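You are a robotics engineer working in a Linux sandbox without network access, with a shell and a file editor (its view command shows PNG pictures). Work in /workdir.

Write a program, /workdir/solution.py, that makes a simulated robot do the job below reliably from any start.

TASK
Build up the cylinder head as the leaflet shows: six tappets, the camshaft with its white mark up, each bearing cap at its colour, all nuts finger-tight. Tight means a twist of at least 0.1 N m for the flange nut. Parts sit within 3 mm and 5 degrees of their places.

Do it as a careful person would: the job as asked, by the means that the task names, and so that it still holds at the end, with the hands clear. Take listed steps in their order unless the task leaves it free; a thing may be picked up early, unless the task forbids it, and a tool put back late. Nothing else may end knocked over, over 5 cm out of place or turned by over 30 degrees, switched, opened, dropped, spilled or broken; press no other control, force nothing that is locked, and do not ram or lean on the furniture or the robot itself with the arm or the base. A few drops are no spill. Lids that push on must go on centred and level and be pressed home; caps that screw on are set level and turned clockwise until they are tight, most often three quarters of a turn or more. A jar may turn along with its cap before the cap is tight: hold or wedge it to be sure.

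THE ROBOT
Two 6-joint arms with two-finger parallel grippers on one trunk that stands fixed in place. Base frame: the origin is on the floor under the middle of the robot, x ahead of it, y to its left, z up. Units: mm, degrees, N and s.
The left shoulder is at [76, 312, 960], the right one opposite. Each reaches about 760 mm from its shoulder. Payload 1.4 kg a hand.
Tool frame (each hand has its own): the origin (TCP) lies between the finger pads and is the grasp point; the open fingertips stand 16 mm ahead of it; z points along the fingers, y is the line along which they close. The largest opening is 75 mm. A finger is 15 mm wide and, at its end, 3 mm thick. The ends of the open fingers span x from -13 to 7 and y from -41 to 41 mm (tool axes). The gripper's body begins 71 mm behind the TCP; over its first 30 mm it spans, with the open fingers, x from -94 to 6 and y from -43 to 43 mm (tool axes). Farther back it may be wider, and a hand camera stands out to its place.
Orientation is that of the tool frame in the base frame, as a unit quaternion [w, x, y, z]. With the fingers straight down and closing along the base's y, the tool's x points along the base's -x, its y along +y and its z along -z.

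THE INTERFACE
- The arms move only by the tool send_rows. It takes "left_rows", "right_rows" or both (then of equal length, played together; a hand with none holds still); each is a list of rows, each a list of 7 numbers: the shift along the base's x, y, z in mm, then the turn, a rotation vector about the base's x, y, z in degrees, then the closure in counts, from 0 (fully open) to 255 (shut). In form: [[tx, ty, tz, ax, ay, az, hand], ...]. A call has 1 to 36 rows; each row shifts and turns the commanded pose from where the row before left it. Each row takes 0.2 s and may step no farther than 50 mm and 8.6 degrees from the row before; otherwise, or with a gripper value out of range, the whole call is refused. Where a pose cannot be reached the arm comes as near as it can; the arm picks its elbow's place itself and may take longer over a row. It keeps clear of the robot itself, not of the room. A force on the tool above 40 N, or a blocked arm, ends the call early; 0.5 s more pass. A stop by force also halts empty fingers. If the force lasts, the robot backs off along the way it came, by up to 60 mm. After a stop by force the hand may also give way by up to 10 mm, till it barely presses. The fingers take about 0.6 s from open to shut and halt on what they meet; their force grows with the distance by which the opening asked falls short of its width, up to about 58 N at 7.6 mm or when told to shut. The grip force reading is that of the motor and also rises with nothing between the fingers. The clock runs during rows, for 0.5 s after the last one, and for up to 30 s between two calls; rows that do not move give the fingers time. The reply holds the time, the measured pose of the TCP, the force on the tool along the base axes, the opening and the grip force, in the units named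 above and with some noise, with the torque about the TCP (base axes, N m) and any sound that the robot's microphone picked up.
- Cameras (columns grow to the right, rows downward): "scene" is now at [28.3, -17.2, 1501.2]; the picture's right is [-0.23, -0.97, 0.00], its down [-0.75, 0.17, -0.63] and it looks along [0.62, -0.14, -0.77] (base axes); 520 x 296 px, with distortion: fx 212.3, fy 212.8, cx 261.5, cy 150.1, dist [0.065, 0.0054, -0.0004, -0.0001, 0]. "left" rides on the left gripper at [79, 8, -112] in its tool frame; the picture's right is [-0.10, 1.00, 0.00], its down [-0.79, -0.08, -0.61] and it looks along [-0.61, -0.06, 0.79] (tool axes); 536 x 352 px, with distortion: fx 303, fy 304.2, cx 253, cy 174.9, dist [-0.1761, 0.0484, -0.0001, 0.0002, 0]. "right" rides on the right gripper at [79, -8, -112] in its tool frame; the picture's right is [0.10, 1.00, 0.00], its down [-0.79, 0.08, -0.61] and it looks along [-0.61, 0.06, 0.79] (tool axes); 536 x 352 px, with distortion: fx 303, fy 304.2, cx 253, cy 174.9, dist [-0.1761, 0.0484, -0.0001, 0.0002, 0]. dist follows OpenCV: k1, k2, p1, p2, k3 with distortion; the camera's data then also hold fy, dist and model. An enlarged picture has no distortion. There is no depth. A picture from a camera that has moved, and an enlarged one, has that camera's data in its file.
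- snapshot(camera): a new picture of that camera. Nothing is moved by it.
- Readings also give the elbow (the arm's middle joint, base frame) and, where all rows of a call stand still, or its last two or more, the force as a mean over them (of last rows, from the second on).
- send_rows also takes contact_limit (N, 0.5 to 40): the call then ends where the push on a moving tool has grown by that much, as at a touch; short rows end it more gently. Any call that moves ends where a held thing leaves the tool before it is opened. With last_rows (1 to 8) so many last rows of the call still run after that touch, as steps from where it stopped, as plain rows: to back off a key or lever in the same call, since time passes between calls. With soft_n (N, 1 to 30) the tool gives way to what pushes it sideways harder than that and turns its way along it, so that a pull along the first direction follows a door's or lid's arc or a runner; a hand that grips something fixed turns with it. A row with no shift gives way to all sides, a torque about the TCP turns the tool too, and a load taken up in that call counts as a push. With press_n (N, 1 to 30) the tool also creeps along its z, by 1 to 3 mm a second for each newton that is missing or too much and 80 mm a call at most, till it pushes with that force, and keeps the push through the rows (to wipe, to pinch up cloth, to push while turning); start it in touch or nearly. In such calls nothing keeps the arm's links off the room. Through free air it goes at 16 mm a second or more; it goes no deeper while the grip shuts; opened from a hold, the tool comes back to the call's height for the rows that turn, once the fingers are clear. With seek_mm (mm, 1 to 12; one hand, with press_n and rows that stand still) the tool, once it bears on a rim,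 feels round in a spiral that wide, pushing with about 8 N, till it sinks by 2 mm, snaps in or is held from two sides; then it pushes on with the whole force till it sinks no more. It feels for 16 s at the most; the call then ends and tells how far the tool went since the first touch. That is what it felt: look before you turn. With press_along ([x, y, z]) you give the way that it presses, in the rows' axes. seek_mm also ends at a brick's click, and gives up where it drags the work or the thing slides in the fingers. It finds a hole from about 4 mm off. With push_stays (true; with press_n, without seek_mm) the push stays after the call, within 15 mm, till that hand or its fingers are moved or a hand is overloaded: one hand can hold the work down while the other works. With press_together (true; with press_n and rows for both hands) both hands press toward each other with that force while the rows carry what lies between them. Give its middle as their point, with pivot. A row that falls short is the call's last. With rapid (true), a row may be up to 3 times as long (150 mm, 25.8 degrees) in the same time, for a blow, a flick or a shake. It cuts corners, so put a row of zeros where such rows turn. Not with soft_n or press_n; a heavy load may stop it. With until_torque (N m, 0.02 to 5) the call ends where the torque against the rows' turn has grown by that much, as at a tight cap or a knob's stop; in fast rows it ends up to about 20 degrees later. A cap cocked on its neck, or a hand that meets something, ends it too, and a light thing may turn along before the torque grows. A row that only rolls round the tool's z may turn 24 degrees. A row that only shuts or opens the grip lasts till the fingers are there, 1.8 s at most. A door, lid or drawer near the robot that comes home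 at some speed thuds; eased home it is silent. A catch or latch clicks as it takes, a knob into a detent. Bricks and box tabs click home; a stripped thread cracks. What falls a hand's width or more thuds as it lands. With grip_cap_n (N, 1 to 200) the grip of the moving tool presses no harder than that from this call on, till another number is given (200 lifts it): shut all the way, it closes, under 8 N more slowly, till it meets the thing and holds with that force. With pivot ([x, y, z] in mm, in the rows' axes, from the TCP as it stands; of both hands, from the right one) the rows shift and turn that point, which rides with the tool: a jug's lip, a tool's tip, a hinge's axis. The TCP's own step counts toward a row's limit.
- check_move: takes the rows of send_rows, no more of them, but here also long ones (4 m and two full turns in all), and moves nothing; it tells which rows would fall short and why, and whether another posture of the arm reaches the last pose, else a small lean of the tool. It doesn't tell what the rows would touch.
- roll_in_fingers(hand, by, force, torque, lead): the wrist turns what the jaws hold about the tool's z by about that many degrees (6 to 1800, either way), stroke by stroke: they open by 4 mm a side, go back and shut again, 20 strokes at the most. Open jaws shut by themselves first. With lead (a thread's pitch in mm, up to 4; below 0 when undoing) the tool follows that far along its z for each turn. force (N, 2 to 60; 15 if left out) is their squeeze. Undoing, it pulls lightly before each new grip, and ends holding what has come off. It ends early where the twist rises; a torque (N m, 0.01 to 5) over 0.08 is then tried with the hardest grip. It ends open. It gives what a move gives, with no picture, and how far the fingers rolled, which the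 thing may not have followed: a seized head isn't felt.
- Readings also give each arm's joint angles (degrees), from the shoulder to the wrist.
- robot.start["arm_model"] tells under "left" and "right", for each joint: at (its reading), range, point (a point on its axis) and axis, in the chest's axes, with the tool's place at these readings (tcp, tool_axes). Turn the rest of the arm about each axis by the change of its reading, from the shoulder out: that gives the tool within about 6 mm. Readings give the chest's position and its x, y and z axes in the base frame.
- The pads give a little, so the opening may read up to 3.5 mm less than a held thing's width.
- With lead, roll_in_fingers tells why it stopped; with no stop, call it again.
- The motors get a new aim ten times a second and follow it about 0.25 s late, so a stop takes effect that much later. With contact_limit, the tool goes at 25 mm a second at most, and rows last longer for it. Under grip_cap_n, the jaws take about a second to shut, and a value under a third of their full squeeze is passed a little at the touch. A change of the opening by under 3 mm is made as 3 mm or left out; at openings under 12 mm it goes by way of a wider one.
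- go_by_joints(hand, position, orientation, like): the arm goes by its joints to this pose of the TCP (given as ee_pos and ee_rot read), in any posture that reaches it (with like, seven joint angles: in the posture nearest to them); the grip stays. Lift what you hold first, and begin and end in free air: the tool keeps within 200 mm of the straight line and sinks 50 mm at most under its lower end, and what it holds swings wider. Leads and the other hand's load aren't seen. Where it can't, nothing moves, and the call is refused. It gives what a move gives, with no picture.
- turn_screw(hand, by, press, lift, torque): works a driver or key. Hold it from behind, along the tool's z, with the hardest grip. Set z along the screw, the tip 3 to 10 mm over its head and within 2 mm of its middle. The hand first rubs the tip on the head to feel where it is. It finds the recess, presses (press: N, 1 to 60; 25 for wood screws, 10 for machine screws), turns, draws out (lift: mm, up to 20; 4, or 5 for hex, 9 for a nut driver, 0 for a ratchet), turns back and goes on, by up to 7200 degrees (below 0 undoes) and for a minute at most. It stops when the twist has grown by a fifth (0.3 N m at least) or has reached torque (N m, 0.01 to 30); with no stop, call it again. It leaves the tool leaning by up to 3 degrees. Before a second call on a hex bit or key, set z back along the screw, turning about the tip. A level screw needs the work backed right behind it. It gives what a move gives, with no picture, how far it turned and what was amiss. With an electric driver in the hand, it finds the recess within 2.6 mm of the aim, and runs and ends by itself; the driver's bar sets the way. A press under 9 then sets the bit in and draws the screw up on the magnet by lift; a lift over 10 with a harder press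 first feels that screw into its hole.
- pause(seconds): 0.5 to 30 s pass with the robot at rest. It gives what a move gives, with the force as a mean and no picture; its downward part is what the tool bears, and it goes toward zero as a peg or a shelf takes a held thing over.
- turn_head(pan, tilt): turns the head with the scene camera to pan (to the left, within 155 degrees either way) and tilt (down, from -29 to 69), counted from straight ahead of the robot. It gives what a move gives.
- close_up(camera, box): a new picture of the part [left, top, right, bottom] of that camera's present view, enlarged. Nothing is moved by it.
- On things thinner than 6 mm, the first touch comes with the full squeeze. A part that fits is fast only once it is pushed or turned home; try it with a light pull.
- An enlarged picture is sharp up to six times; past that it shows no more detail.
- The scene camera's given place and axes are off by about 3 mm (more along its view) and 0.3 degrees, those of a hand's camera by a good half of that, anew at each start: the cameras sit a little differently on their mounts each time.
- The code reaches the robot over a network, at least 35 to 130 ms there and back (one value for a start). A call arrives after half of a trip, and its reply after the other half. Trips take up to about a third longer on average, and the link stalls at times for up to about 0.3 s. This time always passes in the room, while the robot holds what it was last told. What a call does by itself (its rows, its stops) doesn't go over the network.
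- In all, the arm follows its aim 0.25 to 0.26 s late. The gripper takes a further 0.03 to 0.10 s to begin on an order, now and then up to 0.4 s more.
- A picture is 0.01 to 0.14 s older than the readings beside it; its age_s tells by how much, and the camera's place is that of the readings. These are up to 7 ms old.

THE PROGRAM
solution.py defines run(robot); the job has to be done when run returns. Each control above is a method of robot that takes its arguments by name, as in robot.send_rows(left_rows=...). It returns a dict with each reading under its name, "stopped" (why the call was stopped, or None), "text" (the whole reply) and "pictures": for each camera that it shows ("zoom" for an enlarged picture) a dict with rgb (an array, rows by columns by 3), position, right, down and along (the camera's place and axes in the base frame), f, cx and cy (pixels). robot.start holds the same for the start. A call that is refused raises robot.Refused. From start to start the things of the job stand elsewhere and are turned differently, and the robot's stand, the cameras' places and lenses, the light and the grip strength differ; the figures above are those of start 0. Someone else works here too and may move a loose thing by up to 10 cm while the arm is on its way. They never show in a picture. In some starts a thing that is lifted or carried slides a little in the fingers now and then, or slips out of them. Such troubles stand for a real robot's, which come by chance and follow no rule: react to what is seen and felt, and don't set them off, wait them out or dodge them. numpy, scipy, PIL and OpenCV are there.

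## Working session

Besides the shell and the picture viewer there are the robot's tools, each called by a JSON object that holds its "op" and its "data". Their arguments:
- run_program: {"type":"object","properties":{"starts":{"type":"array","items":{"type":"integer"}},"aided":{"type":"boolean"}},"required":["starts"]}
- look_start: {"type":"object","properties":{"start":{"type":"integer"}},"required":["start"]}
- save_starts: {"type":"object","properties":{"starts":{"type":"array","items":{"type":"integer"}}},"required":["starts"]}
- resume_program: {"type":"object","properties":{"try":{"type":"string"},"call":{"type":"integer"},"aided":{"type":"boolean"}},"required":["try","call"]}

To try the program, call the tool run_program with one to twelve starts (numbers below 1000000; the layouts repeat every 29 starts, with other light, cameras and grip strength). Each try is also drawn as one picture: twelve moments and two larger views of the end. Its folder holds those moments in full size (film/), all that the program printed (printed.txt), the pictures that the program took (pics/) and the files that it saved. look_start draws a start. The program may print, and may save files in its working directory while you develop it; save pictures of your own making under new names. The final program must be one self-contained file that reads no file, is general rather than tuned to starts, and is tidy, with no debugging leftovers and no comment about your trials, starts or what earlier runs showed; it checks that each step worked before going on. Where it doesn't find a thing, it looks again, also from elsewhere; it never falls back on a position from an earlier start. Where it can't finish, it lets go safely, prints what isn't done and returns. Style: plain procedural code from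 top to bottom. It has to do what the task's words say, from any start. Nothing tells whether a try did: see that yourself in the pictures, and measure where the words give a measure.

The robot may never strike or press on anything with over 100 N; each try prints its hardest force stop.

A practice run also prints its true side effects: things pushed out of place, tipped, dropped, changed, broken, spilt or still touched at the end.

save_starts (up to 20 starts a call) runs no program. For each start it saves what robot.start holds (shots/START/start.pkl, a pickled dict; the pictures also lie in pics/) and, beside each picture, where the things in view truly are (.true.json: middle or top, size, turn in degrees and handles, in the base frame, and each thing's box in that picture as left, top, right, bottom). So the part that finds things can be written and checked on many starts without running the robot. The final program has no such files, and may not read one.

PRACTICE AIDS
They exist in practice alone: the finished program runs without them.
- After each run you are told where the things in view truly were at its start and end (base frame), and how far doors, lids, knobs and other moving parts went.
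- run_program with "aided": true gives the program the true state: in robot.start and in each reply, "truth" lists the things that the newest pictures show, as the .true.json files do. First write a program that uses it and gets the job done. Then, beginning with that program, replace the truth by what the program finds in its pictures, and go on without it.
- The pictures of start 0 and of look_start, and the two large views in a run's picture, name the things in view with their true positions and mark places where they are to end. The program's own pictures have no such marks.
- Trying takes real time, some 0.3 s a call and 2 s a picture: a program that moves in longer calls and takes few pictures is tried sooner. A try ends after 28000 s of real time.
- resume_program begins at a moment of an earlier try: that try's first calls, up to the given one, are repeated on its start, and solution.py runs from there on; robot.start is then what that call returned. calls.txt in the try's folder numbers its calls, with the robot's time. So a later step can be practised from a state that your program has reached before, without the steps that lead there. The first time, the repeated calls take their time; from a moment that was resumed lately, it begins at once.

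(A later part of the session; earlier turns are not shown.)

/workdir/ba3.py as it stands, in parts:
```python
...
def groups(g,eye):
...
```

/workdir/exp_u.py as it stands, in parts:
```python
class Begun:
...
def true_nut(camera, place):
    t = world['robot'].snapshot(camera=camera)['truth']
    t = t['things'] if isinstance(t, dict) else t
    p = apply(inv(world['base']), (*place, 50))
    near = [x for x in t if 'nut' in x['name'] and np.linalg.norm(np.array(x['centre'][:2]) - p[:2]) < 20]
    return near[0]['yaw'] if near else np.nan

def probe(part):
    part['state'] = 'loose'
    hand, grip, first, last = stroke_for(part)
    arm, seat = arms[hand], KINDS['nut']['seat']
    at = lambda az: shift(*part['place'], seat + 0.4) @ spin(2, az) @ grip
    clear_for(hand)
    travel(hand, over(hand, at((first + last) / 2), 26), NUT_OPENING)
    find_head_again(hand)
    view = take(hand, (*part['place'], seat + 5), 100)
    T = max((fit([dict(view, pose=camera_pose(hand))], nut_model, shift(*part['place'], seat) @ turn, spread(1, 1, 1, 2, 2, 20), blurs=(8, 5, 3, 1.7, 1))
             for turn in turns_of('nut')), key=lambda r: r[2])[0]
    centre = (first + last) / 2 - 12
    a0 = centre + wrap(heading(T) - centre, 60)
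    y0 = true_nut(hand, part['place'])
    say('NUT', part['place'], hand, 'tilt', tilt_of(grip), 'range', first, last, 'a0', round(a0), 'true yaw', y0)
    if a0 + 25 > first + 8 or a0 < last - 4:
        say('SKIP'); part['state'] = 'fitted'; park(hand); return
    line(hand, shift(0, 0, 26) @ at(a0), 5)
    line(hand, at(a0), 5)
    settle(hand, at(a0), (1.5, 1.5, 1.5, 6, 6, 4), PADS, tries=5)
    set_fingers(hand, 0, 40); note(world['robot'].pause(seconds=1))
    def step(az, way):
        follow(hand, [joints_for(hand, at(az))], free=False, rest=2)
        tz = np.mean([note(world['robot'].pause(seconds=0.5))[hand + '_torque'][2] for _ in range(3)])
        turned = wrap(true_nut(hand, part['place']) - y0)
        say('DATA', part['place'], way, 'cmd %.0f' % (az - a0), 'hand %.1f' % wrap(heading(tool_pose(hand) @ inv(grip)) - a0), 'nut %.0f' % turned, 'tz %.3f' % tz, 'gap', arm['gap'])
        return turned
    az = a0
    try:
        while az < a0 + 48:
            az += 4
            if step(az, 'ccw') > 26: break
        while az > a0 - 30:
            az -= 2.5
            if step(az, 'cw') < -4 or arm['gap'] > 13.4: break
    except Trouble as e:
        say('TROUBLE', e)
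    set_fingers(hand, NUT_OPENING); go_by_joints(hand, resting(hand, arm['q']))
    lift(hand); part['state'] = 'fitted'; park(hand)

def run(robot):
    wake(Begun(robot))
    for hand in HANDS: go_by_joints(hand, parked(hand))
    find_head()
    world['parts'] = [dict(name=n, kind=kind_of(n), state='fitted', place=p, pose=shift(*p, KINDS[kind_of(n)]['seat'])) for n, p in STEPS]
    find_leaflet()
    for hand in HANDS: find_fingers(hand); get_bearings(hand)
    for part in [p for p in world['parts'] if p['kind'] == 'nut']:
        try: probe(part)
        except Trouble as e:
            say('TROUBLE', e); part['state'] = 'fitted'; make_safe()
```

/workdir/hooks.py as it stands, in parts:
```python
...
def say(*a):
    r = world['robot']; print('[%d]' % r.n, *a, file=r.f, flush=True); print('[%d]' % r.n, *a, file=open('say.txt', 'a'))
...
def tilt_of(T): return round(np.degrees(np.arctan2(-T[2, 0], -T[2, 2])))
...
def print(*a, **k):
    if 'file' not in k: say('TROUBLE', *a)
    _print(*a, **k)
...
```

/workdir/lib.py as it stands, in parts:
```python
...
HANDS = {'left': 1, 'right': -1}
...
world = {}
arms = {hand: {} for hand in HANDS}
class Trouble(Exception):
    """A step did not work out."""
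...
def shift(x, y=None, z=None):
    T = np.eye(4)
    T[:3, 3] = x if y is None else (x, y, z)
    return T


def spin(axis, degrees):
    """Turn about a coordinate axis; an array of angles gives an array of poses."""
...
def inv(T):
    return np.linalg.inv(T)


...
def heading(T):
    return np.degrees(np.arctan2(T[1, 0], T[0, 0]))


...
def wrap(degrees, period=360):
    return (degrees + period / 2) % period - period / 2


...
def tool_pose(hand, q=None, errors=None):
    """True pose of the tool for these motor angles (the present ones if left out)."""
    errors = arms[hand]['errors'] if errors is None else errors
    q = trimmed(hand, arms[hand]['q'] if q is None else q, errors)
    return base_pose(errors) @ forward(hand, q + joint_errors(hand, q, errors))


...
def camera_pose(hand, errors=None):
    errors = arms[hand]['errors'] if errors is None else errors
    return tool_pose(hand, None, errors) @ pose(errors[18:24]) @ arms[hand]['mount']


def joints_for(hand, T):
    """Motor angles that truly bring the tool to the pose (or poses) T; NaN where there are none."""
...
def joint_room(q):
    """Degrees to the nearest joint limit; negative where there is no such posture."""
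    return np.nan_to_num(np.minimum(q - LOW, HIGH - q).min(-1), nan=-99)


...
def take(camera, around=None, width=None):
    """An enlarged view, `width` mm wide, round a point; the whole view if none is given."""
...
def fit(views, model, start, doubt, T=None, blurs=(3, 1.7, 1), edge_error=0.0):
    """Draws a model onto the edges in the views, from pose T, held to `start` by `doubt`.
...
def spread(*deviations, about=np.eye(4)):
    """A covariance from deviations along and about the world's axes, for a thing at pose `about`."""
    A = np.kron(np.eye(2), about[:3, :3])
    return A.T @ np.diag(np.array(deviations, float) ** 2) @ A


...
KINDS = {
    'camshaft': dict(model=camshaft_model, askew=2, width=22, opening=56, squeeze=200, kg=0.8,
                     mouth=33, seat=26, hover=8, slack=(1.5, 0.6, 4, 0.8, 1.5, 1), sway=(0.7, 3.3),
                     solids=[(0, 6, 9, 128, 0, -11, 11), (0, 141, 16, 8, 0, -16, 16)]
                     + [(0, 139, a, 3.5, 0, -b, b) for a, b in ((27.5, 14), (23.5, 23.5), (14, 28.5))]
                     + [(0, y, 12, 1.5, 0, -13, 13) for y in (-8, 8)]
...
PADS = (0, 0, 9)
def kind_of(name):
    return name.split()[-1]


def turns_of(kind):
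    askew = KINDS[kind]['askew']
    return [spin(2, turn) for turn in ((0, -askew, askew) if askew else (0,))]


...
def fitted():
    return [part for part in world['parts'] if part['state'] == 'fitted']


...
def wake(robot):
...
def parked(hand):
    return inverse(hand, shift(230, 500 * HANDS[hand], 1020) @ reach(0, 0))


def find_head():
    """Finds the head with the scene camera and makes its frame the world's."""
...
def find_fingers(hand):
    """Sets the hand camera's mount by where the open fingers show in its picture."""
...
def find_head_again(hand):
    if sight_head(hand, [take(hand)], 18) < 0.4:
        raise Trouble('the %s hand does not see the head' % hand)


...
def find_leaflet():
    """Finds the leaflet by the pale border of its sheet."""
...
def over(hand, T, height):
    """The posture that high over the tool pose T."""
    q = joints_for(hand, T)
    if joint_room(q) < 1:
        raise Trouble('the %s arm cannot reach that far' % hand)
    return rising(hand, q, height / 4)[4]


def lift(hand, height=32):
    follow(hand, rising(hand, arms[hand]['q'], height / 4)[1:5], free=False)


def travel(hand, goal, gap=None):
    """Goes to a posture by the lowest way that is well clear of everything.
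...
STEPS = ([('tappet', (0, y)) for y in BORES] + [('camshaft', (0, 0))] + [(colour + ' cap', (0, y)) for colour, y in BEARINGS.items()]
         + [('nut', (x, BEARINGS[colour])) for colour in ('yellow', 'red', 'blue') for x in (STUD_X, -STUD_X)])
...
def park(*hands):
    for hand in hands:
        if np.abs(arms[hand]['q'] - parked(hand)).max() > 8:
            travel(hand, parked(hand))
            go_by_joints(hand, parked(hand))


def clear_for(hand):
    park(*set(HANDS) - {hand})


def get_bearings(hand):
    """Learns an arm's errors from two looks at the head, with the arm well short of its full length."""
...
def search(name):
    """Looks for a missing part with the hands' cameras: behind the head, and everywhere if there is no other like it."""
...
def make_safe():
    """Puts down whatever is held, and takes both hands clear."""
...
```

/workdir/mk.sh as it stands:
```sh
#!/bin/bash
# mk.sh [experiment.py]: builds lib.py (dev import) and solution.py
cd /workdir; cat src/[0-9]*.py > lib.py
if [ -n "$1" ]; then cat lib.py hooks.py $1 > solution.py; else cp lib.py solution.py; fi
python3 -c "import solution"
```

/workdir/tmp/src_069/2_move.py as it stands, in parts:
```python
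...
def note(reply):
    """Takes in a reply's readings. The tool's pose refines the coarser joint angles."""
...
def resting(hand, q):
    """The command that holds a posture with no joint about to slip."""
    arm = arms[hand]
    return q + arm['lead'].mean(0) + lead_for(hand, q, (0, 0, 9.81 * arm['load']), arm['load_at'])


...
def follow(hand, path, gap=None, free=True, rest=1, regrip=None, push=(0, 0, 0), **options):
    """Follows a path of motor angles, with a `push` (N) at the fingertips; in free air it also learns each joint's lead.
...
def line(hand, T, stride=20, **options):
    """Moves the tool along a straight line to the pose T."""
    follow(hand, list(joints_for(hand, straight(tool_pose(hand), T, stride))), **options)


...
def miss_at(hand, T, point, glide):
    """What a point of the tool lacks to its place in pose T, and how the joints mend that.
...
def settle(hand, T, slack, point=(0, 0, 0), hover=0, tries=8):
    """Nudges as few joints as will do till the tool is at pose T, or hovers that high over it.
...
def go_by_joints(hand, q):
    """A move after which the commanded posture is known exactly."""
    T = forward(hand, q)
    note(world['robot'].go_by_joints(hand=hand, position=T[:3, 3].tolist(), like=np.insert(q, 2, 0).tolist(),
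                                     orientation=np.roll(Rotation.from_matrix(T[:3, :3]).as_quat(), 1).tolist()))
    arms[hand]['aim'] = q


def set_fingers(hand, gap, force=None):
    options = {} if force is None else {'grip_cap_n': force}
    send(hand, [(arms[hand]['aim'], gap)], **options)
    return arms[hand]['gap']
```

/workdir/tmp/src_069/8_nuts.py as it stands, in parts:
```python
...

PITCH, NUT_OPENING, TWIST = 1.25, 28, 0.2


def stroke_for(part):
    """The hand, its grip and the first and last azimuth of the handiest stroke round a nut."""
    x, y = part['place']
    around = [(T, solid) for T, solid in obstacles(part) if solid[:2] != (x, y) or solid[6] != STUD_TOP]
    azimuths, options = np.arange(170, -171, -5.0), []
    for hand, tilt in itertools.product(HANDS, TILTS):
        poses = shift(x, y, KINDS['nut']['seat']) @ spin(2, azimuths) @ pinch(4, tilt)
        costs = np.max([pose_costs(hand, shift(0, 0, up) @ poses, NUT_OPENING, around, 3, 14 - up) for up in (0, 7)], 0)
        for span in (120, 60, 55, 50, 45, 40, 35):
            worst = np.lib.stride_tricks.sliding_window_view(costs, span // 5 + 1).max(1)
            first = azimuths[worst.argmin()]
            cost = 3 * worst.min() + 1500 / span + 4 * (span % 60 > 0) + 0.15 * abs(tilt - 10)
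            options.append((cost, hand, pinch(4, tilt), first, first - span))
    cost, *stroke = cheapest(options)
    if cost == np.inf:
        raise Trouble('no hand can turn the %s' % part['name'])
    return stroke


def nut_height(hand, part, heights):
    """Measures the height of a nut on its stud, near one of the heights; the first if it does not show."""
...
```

```bash
cd /workdir; for r in 031 033 035 040 041 047 048 057 062; do f=$(ls -d runs/${r}_* | head -1); echo $r $(grep -h 'for span in' $f/solution.py) $(grep -h 'cost = .*span' $f/solution.py); done; cat src/8_nuts.py | head -5; grep -n 'def first_errors' -A9 lib.py
```

```text
031
033
035
040
041
047 for span in (120, 60, 55, 50, 45, 40, 35): cost = 3 NOTES.md ba0.py ba1.py ba2.py ba3.py base.py dev.py devlib.py dig.py dig2.py dv.py ed.py exp_0.py exp_a.py exp_b.py exp_c.py exp_d.py exp_drop.py exp_e.py exp_f.py exp_g.py exp_h.py exp_i.py exp_j.py exp_k.py exp_l.py exp_m.py exp_n.py exp_p.py exp_q.py exp_r.py exp_s.py exp_t.py exp_u.py fric.py geo.py hooks.py ik.py kin.py lg.py lib.py mk.sh mkres.py mont.py pics plot.py py runs shots solution.py src start0 summ.py tmp worst.min() + 1500 / span + 4 NOTES.md ba0.py ba1.py ba2.py ba3.py base.py dev.py devlib.py dig.py dig2.py dv.py ed.py exp_0.py exp_a.py exp_b.py exp_c.py exp_d.py exp_drop.py exp_e.py exp_f.py exp_g.py exp_h.py exp_i.py exp_j.py exp_k.py exp_l.py exp_m.py exp_n.py exp_p.py exp_q.py exp_r.py exp_s.py exp_t.py exp_u.py fric.py geo.py hooks.py ik.py kin.py lg.py lib.py mk.sh mkres.py mont.py pics plot.py py runs shots solution.py src start0 summ.py tmp (span % 60 > 0) + 0.15 NOTES.md ba0.py ba1.py ba2.py ba3.py base.py dev.py devlib.py dig.py dig2.py dv.py ed.py exp_0.py exp_a.py exp_b.py exp_c.py exp_d.py exp_drop.py exp_e.py exp_f.py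 exp_g.py exp_h.py exp_i.py exp_j.py exp_k.py exp_l.py exp_m.py exp_n.py exp_p.py exp_q.py exp_r.py exp_s.py exp_t.py exp_u.py fric.py geo.py hooks.py ik.py kin.py lg.py lib.py mk.sh mkres.py mont.py pics plot.py py runs shots solution.py src start0 summ.py tmp abs(tilt - 10)
048 for span in (120, 60, 55, 50, 45, 40, 35): cost = 3 NOTES.md ba0.py ba1.py ba2.py ba3.py base.py dev.py devlib.py dig.py dig2.py dv.py ed.py exp_0.py exp_a.py exp_b.py exp_c.py exp_d.py exp_drop.py exp_e.py exp_f.py exp_g.py exp_h.py exp_i.py exp_j.py exp_k.py exp_l.py exp_m.py exp_n.py exp_p.py exp_q.py exp_r.py exp_s.py exp_t.py exp_u.py fric.py geo.py hooks.py ik.py kin.py lg.py lib.py mk.sh mkres.py mont.py pics plot.py py runs shots solution.py src start0 summ.py tmp worst.min() + 1500 / span + 4 NOTES.md ba0.py ba1.py ba2.py ba3.py base.py dev.py devlib.py dig.py dig2.py dv.py ed.py exp_0.py exp_a.py exp_b.py exp_c.py exp_d.py exp_drop.py exp_e.py exp_f.py exp_g.py exp_h.py exp_i.py exp_j.py exp_k.py exp_l.py exp_m.py exp_n.py exp_p.py exp_q.py exp_r.py exp_s.py exp_t.py exp_u.py fric.py geo.py hooks.py ik.py kin.py lg.py lib.py mk.sh mkres.py mont.py pics plot.py py runs shots solution.py src start0 summ.py tmp (span % 60 > 0) + 0.15 NOTES.md ba0.py ba1.py ba2.py ba3.py base.py dev.py devlib.py dig.py dig2.py dv.py ed.py exp_0.py exp_a.py exp_b.py exp_c.py exp_d.py exp_drop.py exp_e.py exp_f.py exp_g.py exp_h.py exp_i.py exp_j.py exp_k.py exp_l.py exp_m.py exp_n.py exp_p.py exp_q.py exp_r.py exp_s.py exp_t.py exp_u.py fric.py geo.py hooks.py ik.py kin.py lg.py lib.py mk.sh mkres.py mont.py pics plot.py py runs shots solution.py src start0 summ.py tmp abs(tilt - 10)
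057 for span in (120, 60, 55, 50, 45, 40, 35): cost = 3 NOTES.md ba0.py ba1.py ba2.py ba3.py base.py dev.py devlib.py dig.py dig2.py dv.py ed.py exp_0.py exp_a.py exp_b.py exp_c.py exp_d.py exp_drop.py exp_e.py exp_f.py exp_g.py exp_h.py exp_i.py exp_j.py exp_k.py exp_l.py exp_m.py exp_n.py exp_p.py exp_q.py exp_r.py exp_s.py exp_t.py exp_u.py fric.py geo.py hooks.py ik.py kin.py lg.py lib.py mk.sh mkres.py mont.py pics plot.py py runs shots solution.py src start0 summ.py tmp worst.min() + 1500 / span + 4 NOTES.md ba0.py ba1.py ba2.py ba3.py base.py dev.py devlib.py dig.py dig2.py dv.py ed.py exp_0.py exp_a.py exp_b.py exp_c.py exp_d.py exp_drop.py exp_e.py exp_f.py exp_g.py exp_h.py exp_i.py exp_j.py exp_k.py exp_l.py exp_m.py exp_n.py exp_p.py exp_q.py exp_r.py exp_s.py exp_t.py exp_u.py fric.py geo.py hooks.py ik.py kin.py lg.py lib.py mk.sh mkres.py mont.py pics plot.py py runs shots solution.py src start0 summ.py tmp (span % 60 > 0) + 0.15 NOTES.md ba0.py ba1.py ba2.py ba3.py base.py dev.py devlib.py dig.py dig2.py dv.py ed.py exp_0.py exp_a.py exp_b.py exp_c.py exp_d.py exp_drop.py exp_e.py exp_f.py exp_g.py exp_h.py exp_i.py exp_j.py exp_k.py exp_l.py exp_m.py exp_n.py exp_p.py exp_q.py exp_r.py exp_s.py exp_t.py exp_u.py fric.py geo.py hooks.py ik.py kin.py lg.py lib.py mk.sh mkres.py mont.py pics plot.py py runs shots solution.py src start0 summ.py tmp abs(tilt - 10)
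062 for span in (120, 60, 55, 50, 45, 40, 35): cost = 3 NOTES.md ba0.py ba1.py ba2.py ba3.py base.py dev.py devlib.py dig.py dig2.py dv.py ed.py exp_0.py exp_a.py exp_b.py exp_c.py exp_d.py exp_drop.py exp_e.py exp_f.py exp_g.py exp_h.py exp_i.py exp_j.py exp_k.py exp_l.py exp_m.py exp_n.py exp_p.py exp_q.py exp_r.py exp_s.py exp_t.py exp_u.py fric.py geo.py hooks.py ik.py kin.py lg.py lib.py mk.sh mkres.py mont.py pics plot.py py runs shots solution.py src start0 summ.py tmp worst.min() + 1500 / span + 4 NOTES.md ba0.py ba1.py ba2.py ba3.py base.py dev.py devlib.py dig.py dig2.py dv.py ed.py exp_0.py exp_a.py exp_b.py exp_c.py exp_d.py exp_drop.py exp_e.py exp_f.py exp_g.py exp_h.py exp_i.py exp_j.py exp_k.py exp_l.py exp_m.py exp_n.py exp_p.py exp_q.py exp_r.py exp_s.py exp_t.py exp_u.py fric.py geo.py hooks.py ik.py kin.py lg.py lib.py mk.sh mkres.py mont.py pics plot.py py runs shots solution.py src start0 summ.py tmp (span % 60 > 0) + 0.15 NOTES.md ba0.py ba1.py ba2.py ba3.py base.py dev.py devlib.py dig.py dig2.py dv.py ed.py exp_0.py exp_a.py exp_b.py exp_c.py exp_d.py exp_drop.py exp_e.py exp_f.py exp_g.py exp_h.py exp_i.py exp_j.py exp_k.py exp_l.py exp_m.py exp_n.py exp_p.py exp_q.py exp_r.py exp_s.py exp_t.py exp_u.py fric.py geo.py hooks.py ik.py kin.py lg.py lib.py mk.sh mkres.py mont.py pics plot.py py runs shots solution.py src start0 summ.py tmp abs(tilt - 10)


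# ---------------------------------------------------------------- turning the nuts
# The fingers hold the nut while the whole hand swings round the stud, stroke by stroke.

194:def first_errors(hand):
195-    """An arm's errors before any sight, and their covariance: with the tool hanging over the table the trim cancels them."""
196-    q, doubt = inverse(hand, shift(420, 300 * HANDS[hand], 880) @ reach(0, 0)), np.diag(ERROR_SPREAD ** 2)
197-    off, *probes = [(tool_pose(hand, q, ERROR_MEAN + d) - forward(hand, q))[:3, 3] for d in (0, *PROBES)]
198-    J = (probes - off).T / 0.01
199-    J[:, PLACE] = 0
200-    gain = doubt @ J.T @ inv(J @ doubt @ J.T + 4 ** 2 * np.eye(3))
201-    return ERROR_MEAN - gain @ off, doubt - gain @ J @ doubt
202-
203-
```

```bash
cd /workdir && grep -A19 '^def stroke_for' runs/041_start146/solution.py; cat src/8_nuts.py | sed -n 26,40p; grep -n "force=np.array" src/*.py; for d in runs/041_start1{51,67,60} runs/04[2-7]_*; do echo $d; grep -h 'stroke_for\|TROUBLE.*nut' $d/say.txt | cut -c1-170 | head -12; done 2>/dev/null | head -70
```

```text
def stroke_for(part):
    """The hand, its grip and the first and last azimuth of the longest stroke round a nut."""
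    x, y = part['place']
    around = [(T, solid) for T, solid in obstacles(part) if solid[:2] != (x, y) or solid[6] != STUD_TOP]
    azimuths, options = np.arange(170, -171, -5.0), []
    for hand, tilt in itertools.product(HANDS, TILTS):
        poses = shift(x, y, KINDS['nut']['seat']) @ spin(2, azimuths) @ pinch(4, tilt)
        ok = np.minimum(joint_room(joints_for(hand, poses)), joint_room(joints_for(hand, shift(0, 0, 14) @ poses))) > 6
        for lift in (0, 7):
            if ok.any():
                ok[ok] = hand_room(hand, shift(0, 0, lift) @ poses[ok], NUT_OPENING, around, 3) > 2
        for clear, run in itertools.groupby(zip(azimuths, ok), key=lambda pair: pair[1]):
            run = [azimuth for azimuth, _ in run]
            spare = run[0] - run[-1]
            span = min(spare // 60 * 60, 120) or spare
            if clear and span >= 35:
                first = (run[0] + run[-1] + span) / 2
                options.append((span + min(spare - span, 30) / 2 - 0.7 * abs(tilt - 10), hand, pinch(4, tilt), first, first - span))
    if not options:
        raise Trouble('no hand can turn the %s' % part['name'])


def nut_height(hand, part, heights):
    """Measures the height of a nut on its stud, near one of the heights; the first if it does not show."""
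    view = take(hand, (*part['place'], np.mean(heights) + 5), 100)
    masked = dict(view, barred=view['barred'].copy())
    bar(masked, shift(*part['place'], 0), [(0, 0, 0, 0, 7, min(heights), max(heights) + 10)])
    sight_head(hand, [masked])
    fits = [fit([dict(view, pose=camera_pose(hand))], nut_model, shift(*part['place'], height) @ turn,
                spread(0.5, 0.5, 3, 2, 2, 20), blurs=(8, 5, 3, 1.7, 1)) for height in heights for turn in turns_of('nut')]
    T, _, support = max(fits, key=lambda result: result[2])
    return T[2, 3] if support > 0.3 else heights[0]


def tighten(part):
src/2_move.py:35:        arm.update(q=q, gap=reply[hand + '_finger_gap'], force=np.array(reply[hand + '_wrist_force']))
runs/041_start151
[611] TROUBLE Not done: the nut at (24, 0) on the head
[611] TROUBLE Not done: the nut at (-24, 0) on the head
[611] TROUBLE Not done: the nut at (24, 80) on the head
[611] TROUBLE Not done: the nut at (-24, 80) on the head
[611] TROUBLE Not done: the nut at (24, -80) on the head
[611] TROUBLE Not done: the nut at (-24, -80) on the head
runs/041_start167
[966] TROUBLE Not done: the nut at (24, 0) on the head
[966] TROUBLE Not done: the nut at (-24, 0) on the head
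[966] TROUBLE Not done: the nut at (24, 80) on the head
[966] TROUBLE Not done: the nut at (-24, 80) on the head
[966] TROUBLE Not done: the nut at (24, -80) on the head
[966] TROUBLE Not done: the nut at (-24, -80) on the head
runs/041_start160
[575] stroke_for ===== right 45 55 -5
[730] stroke_for ===== right 45 85 -35
[833] stroke_for ===== left 50 25 -25
[1017] stroke_for ===== left 30 15 -30
[1174] stroke_for ===== right 50 77 -42
[1287] stroke_for ===== right 30 77 -42
[1350] TROUBLE The head is built up and all nuts are tight.
runs/042_start164
runs/043_start164
[1] stroke_for ===== left 20 30 -30
runs/044_start164
[1] stroke_for ===== left 20 30 -30
runs/045_start164
runs/046_start164
runs/047_start164
[1] stroke_for ===== left 55 -40 -100
```

```bash
cd /workdir && cp -r src tmp/src_070 && python3 - <<'E'
p='src/2_move.py'; s=open(p).read()
s=s.replace("force=np.array(reply[hand + '_wrist_force']))","force=np.array(reply[hand + '_wrist_force']), twist=reply[hand + '_torque'][2])")
open(p,'w').write(s)
p='src/8_nuts.py'; s=open(p).read()
s=s.replace("PITCH, NUT_OPENING, TWIST = 1.25, 28, 0.2\n","""PITCH, NUT_OPENING, FLANGE_WIDTH = 1.25, 28, 14.15
# A tight nut shows this twist (N m, the arm's own friction included) while its corners widen the grip by this much.
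TWIST, WIDENING = 0.25, 0.45
""")
s=s.replace("1500 / span + 4 * (span % 60 > 0)","1500 / span + 25 * (span % 60 > 0)")
i=s.index('def tighten(part):')
s=s[:i]+'''def tighten(part):
    """Runs a nut down its stud until it stands on the cap so fast that it forces the fingers apart."""
    hand, grip, first, last = stroke_for(part)
    arm, seat, height = arms[hand], KINDS['nut']['seat'], part['pose'][2, 3]
    lowest, offset = seat + 0.4, np.zeros(3)

    def at(azimuth):
        return shift(*part['place'], max(height - 2, lowest)) @ spin(2, azimuth) @ grip

    def swing(start, end, aside=(0, 0, 0), **options):
        azimuths = np.linspace(start, end, int(np.ceil(abs(end - start) / 7)) + 1)[1:]
        follow(hand, list(joints_for(hand, shift(aside) @ at(azimuths))), free=False, **options)

    def stands_fast():
        """Turns the nut step by step, feeling it after each."""
        narrowest, steps = set_fingers(hand, 0, 40), np.linspace(first, last, round((first - last) / 6) + 1)
        for start, end in zip(steps, steps[1:]):
            swing(start, end)
            narrowest = min(narrowest, arm['gap'])
            if 9 < narrowest < arm['gap'] - WIDENING and arm['twist'] > TWIST:
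                return True
        return False

    def stroke():
        """Turns the nut once. Tells whether it 'turned', is 'tight', or has 'slid' from the fingers."""
        try:
            if height - PITCH * (first - last) / 360 < seat + 0.5:
                return 'tight' if stands_fast() else 'turned'
            swing(first, last, regrip=0, grip_cap_n=40)
        except Trouble as stop:
            if 'left the tool' not in str(stop):
                raise
            return 'slid'
        return 'turned'

    world['failures'].append((hand, at(first)))
    travel(hand, over(hand, at(first), 26), NUT_OPENING)
    find_head_again(hand)
    height = nut_height(hand, part, [height])
    line(hand, at(first), 5)
    missed, unseen = 0, np.inf
    for _ in range(int(4500 / (first - last))):
        if unseen >= 350 or height < seat + 1:
            height, unseen = nut_height(hand, part, [height]), 0
        settle(hand, at(first), (4, 4, 2.8, 6, 6, 12), PADS, tries=2)
        outcome = stroke()
        if outcome == 'tight':
            world['failures'].pop()
            set_fingers(hand, NUT_OPENING)
            return lift(hand)
        reached = np.clip(heading(tool_pose(hand) @ inv(grip)), last, first - 1)
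        lowest += 0.8 * (arm['gap'] > FLANGE_WIDTH and height < seat + 1)
        if 9 < arm['gap'] < 16.8:
            height, unseen = max(seat, height - PITCH * (first - reached) / 360), unseen + first - last
        else:
            missed, unseen = missed + 1, np.inf
        if outcome == 'slid':
            set_fingers(hand, NUT_OPENING)
            go_by_joints(hand, resting(hand, arm['q']))
        swing(reached, first, offset, regrip=NUT_OPENING)
        if outcome == 'turned':
            offset = np.clip(offset + 0.7 * miss_at(hand, at(first), PADS, False)[0][:3], -6, 6)
        if missed > 5:
            break
    raise Trouble('the %s does not become tight' % part['name'])
'''
open(p,'w').write(s)

# probe: shared part
s=open('exp_u.py').read()
i=s.index('def probe(part):'); j=s.index('def run(robot):')
probe='''def probe(part):
    part['state'] = 'loose'
    hand, grip, first, last = stroke_for(part)
    arm, seat, up = arms[hand], KINDS['nut']['seat'], 0.6
    at = lambda az: shift(*part['place'], seat + up) @ spin(2, az) @ grip
    clear_for(hand)
    travel(hand, over(hand, at((first + last) / 2), 26), NUT_OPENING)
    find_head_again(hand)
    view = take(hand, (*part['place'], seat + 5), 100)
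    T = max((fit([dict(view, pose=camera_pose(hand))], nut_model, shift(*part['place'], seat) @ turn, spread(1, 1, 1, 2, 2, 20), blurs=(8, 5, 3, 1.7, 1))
             for turn in turns_of('nut')), key=lambda r: r[2])[0]
    centre = (first + last) / 2 - 12
    a0 = centre + wrap(heading(T) - centre, 60)
    y0 = true_nut(hand, part['place'])
    say('NUT', part['place'], hand, 'tilt', tilt_of(grip), 'range', first, last, 'a0', round(a0), 'true yaw', y0, 'left at', world.get('left at', {}).get(part['place']))
    ends = np.array([at(a0 - 8), at(a0), at(a0 + 30)])
    if not (joint_room(joints_for(hand, ends)) > 1).all():
        say('SKIP'); part['state'] = 'fitted'; park(hand); return
    line(hand, shift(0, 0, 26) @ at(a0), 5)
    line(hand, at(a0), 5)
    for _ in range(3):
        settle(hand, at(a0), (1.5, 1.5, 0.8, 6, 6, 4), PADS, tries=5)
        if set_fingers(hand, 0, 40) < 14.1: break
        set_fingers(hand, NUT_OPENING); up += 1.2
    def step(az, way):
        follow(hand, [joints_for(hand, at(az))], free=False, rest=2)
        tz = np.mean([arm['twist'], note(world['robot'].pause(seconds=0.5))[hand + '_torque'][2]])
        turned = wrap(true_nut(hand, part['place']) - y0)
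        say('DATA', part['place'], way, 'cmd %.0f' % (az - a0), 'hand %.1f' % wrap(heading(tool_pose(hand) @ inv(grip)) - a0), 'nut %.0f' % turned, 'tz %.3f' % tz, 'gap', arm['gap'])
        return turned
    az = a0
    try:
        while az < a0 + 42:
            az += 6
            if step(az, 'ccw') > 28: break
        while az > a0 - 22:
            az -= 4
            if step(az, 'cw') <= 0 or (arm['gap'] > 12.9 and az < a0): break
    except Trouble as e:
        say('PROBETROUBLE', e)
    set_fingers(hand, NUT_OPENING); go_by_joints(hand, resting(hand, arm['q']))
    lift(hand); part['state'] = 'fitted'; park(hand)

def probe_all():
    for part in [p for p in fitted() if p['kind'] == 'nut']:
        try: probe(part)
        except Trouble as e:
            say('PROBETROUBLE', e); part['state'] = 'fitted'; make_safe()

def begin(robot):
    wake(Begun(robot))
    for hand in HANDS: go_by_joints(hand, parked(hand))
    find_head()
    world['parts'] = [dict(name=n, kind=kind_of(n), state='fitted', place=p, pose=shift(*p, KINDS[kind_of(n)]['seat'])) for n, p in STEPS]
    find_leaflet()
    for hand in HANDS: find_fingers(hand); get_bearings(hand)

_tighten = tighten
def tighten(part):
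    _tighten(part)
    world.setdefault('left at', {})[part['place']] = true_nut('scene', part['place'])

'''
base=s[:i]+probe
open('exp_u.py','w').write(base+'''def run(robot):
    begin(robot); probe_all()
''')
open('exp_v.py','w').write(base+'''def run(robot):
    begin(robot)
    for part in [p for p in fitted() if p['kind'] == 'nut']:
        part['state'] = 'loose'; park(*HANDS)
        try: tighten(part)
        except Trouble as e: say('TROUBLE', e); make_safe()
        part['state'] = 'fitted'
    park(*HANDS); probe_all()
''')
open('exp_w.py','w').write(base+'''_run = run
def run(robot):
    _run(robot); probe_all()
''')
E
cat > tmp/twist.py <<'E'
"""twist.py RUN: digest of the probe: net torque at the angle where each nut was left."""
import sys,glob,re,numpy as np
allv=[]
for d in sorted(glob.glob('runs/%s_*'%sys.argv[1])):
    L=open(d+'/say.txt').read().split('\n'); print(d,[l.split('] ',1)[1][:70] for l in L if 'TROUBLE' in l])
    nuts=[]
    for l in L:
        if ' NUT ' in l: nuts.append((l.split('NUT ')[1],[]))
        m=re.search(r'DATA .*\) (c?cw) cmd (\S+) hand (\S+) nut (\S+) tz (\S+) gap (\S+)',l)
        if m: nuts[-1][1].append((m[1]=='cw',*map(float,m.groups()[1:])))
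    for name,D in nuts:
        D=np.array(D)
        if not len(D) or not D[:,0].any(): print('  ',name,'NO DATA'); continue
        cw,ccw=D[D[:,0]==1],D[D[:,0]==0]; base=np.median(cw[:2,4]); peak=cw[cw[:,3]>=0,4].max()-base; allv.append(peak)
        print('  ',name[:88].ljust(88),'base %.2f net %.2f undo %.2f |'%(base,peak,-ccw[:,4].min()-base),' '.join('%d:%d'%(r[3],100*r[4]) for r in cw if np.isfinite(r[3])),'| gap %.1f'%D[0,5])
print(len(allv),np.round(sorted(allv),2).tolist())
E
cat > tmp/feel.py <<'E'
"""feel.py RUN [n]: the last steps of each tightening."""
import glob,re,ast,sys
n=int(sys.argv[2]) if len(sys.argv)>2 else 9
for f in sorted(glob.glob('runs/%s_*/log.txt'%sys.argv[1])):
    print(f); out=None
    def flush():
        if out and len(out)>1: print('  ',out[0],'holds',out.count('|'),'steps',len(out)-1-out.count('|'),' '.join(out[1:][-n:]))
    for l in open(f):
        if 'stroke_for' in l: flush(); out=[l.split('=====')[1].strip().ljust(18)]; shut=False
        if ' NUT ' in l: out=None
        m=re.match(r"\d+ send_rows (\{.*?\}) t \S+ (\(.*\)) (\[.*)",l)
        if out and m:
            p,F,T,g,gf,q=ast.literal_eval(m[2]); k=ast.literal_eval(m[1]); rows=list(k.values())[0]
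            if rows==1 and 'grip_cap_n' in k: out+=['|','%.1f'%g]; shut=True
            elif g>20: shut=False
            elif shut: out.append('%.1f/%d%s'%(g,100*T[2],'S'*('stopped' in m[3])))
        if 'STEP' in l: flush(); out=None
    flush()
E
./mk.sh exp_v.py
```

```text
(no output)
```

{"op": "resume_program", "data": {"try": "070_start5012", "call": 1068, "aided": true}}

```text
start 5012: the program ran to its end; ended at 3072 s after 550 calls; force stops 0; side effects: none; picture: runs/073_start5012/film.png
truly, at the start (base frame, mm): bucket tappet middle [356.0, 98.0, 752.0], turned -112.0 degrees; bucket tappet middle [403.0, 263.0, 752.0], turned 56.0 degrees; bucket tappet middle [472.0, 296.0, 752.0], turned 101.0 degrees; bucket tappet middle [468.0, 238.0, 752.0], turned -138.0 degrees; bucket tappet middle [663.0, 241.0, 752.0], turned -69.0 degrees; bucket tappet middle [593.0, 282.0, 752.0], turned -175.0 degrees; camshaft middle [275.0, -346.0, 775.0], turned -87.0 degrees; red-marked bearing cap middle [343.0, -344.0, 749.0], turned -9.0 degrees; yellow-marked bearing cap middle [472.0, -474.0, 749.0], turned 69.0 degrees; blue-marked bearing cap middle [324.0, -166.0, 749.0], turned -74.0 degrees; flange nut middle [255.0, 134.0, 745.0], turned 160.0 degrees; flange nut middle [297.0, 114.0, 745.0], turned 88.0 degrees; flange nut middle [391.0, 405.0, 745.0], turned -52.0 degrees; flange nut middle [366.0, 141.0, 745.0], turned 19.0 degrees; flange nut middle [350.0, 212.0, 745.0], turned -13.0 degrees; flange nut middle [541.0, 244.0, 745.0], turned -170.0 degrees
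truly, at the end (base frame, mm): bucket tappet middle [475.0, 10.0, 828.0], turned -102.0 degrees; bucket tappet middle [475.0, -70.0, 828.0], turned 86.0 degrees; bucket tappet middle [475.0, -110.0, 828.0], turned -167.0 degrees; bucket tappet middle [475.0, -150.0, 828.0], turned 26.0 degrees; camshaft middle [475.0, -37.0, 855.0], turned -90.0 degrees; red-marked bearing cap middle [475.0, 30.0, 864.0], turned -90.0 degrees; yellow-marked bearing cap middle [475.0, -50.0, 864.0], turned 90.0 degrees; blue-marked bearing cap middle [475.0, -130.0, 864.0], turned -90.0 degrees; flange nut middle [451.0, -50.0, 879.0], turned 107.0 degrees; flange nut middle [499.0, -50.0, 879.0], turned 50.0 degrees; flange nut middle [451.0, 30.0, 879.0], turned -165.0 degrees; flange nut middle [499.0, -130.0, 879.0], turned -21.0 degrees; flange nut middle [451.0, -130.0, 879.0], turned -87.0 degrees; flange nut middle [499.0, 30.0, 879.0], turned 131.0 degrees; camshaft cradle middle [273.0, -359.0, 757.0], turned -87.0 degrees
```

```bash
cd /workdir && ./py tmp/feel.py 073 14; ./py tmp/twist.py 073
```

```text
runs/073_start5012/log.txt
   right 45 90 -30    holds 1 steps 5 | 12.2 12.2/25 12.3/36 12.5/37 13.1/35
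   right 30 90 -30    holds 1 steps 5 | 14.4 14.4/20 12.2/28 12.3/40 12.7/38
   left 38 20 -100    holds 1 steps 9 | 13.9 13.9/8 13.5/4 12.9/-1 12.3/6 12.2/23 12.2/30 12.3/40 12.7/43
   left 38 -50 -110   holds 1 steps 7 | 13.9 13.5/5 12.9/0 12.3/-2 12.2/25 12.3/41 12.9/41
   right 30 80 -40    holds 1 steps 5 | 12.2 12.2/24 12.3/35 12.5/42 13.1/38
   right 20 85 -35    holds 1 steps 7 | 13.5 13.1/4 12.5/-5 12.2/13 12.3/36 12.5/43 13.1/38
runs/073_start5012 []
   (24, 0) right tilt 45 range 90.0 -30.0 a0 20 true yaw 50.0 left at 50.0                  base 0.09 net 0.28 undo 0.22 | 25:9 22:8 18:7 14:10 11:15 8:20 5:26 2:34 0:36 | gap 12.3
   (-24, 0) right tilt 30 range 90.0 -30.0 a0 16 true yaw 106.0 left at 106.0               base 0.05 net 0.34 undo 0.30 | 30:6 26:4 23:6 19:8 15:12 12:15 9:22 7:25 4:34 2:39 2:34 1:34 | gap 12.3
   (24, 80) left tilt 38 range 20.0 -100.0 a0 -79 true yaw 131.0 left at 131.0              base 0.08 net 0.31 undo 0.23 | 25:8 21:8 18:9 14:10 11:15 8:22 6:26 3:31 1:39 0:29 | gap 12.3
   (-24, 80) left tilt 38 range -50.0 -110.0 a0 -76 true yaw -166.0 left at -166.0          base 0.07 net 0.29 undo 0.26 | 25:7 21:7 17:10 14:13 11:20 8:21 5:28 3:33 1:36 1:37 1:32 | gap 12.3
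   (24, -80) right tilt 30 range 80.0 -40.0 a0 8 true yaw -21.0 left at -21.0               base 0.05 net 0.32 undo 0.27 | 30:3 26:7 22:5 19:8 15:9 12:14 9:20 6:25 3:31 1:37 0:36 | gap 12.3
   (-24, -80) right tilt 20 range 85.0 -35.0 a0 3 true yaw -87.0 left at -87.0              base 0.05 net 0.33 undo 0.29 | 30:5 26:4 23:4 19:8 15:6 12:15 9:18 7:27 4:31 1:37 0:38 | gap 12.3
6 [0.28, 0.3, 0.31, 0.32, 0.33, 0.34]
```

```bash
cd /workdir && ./mk.sh exp_w.py
```

```text
(no output)
```

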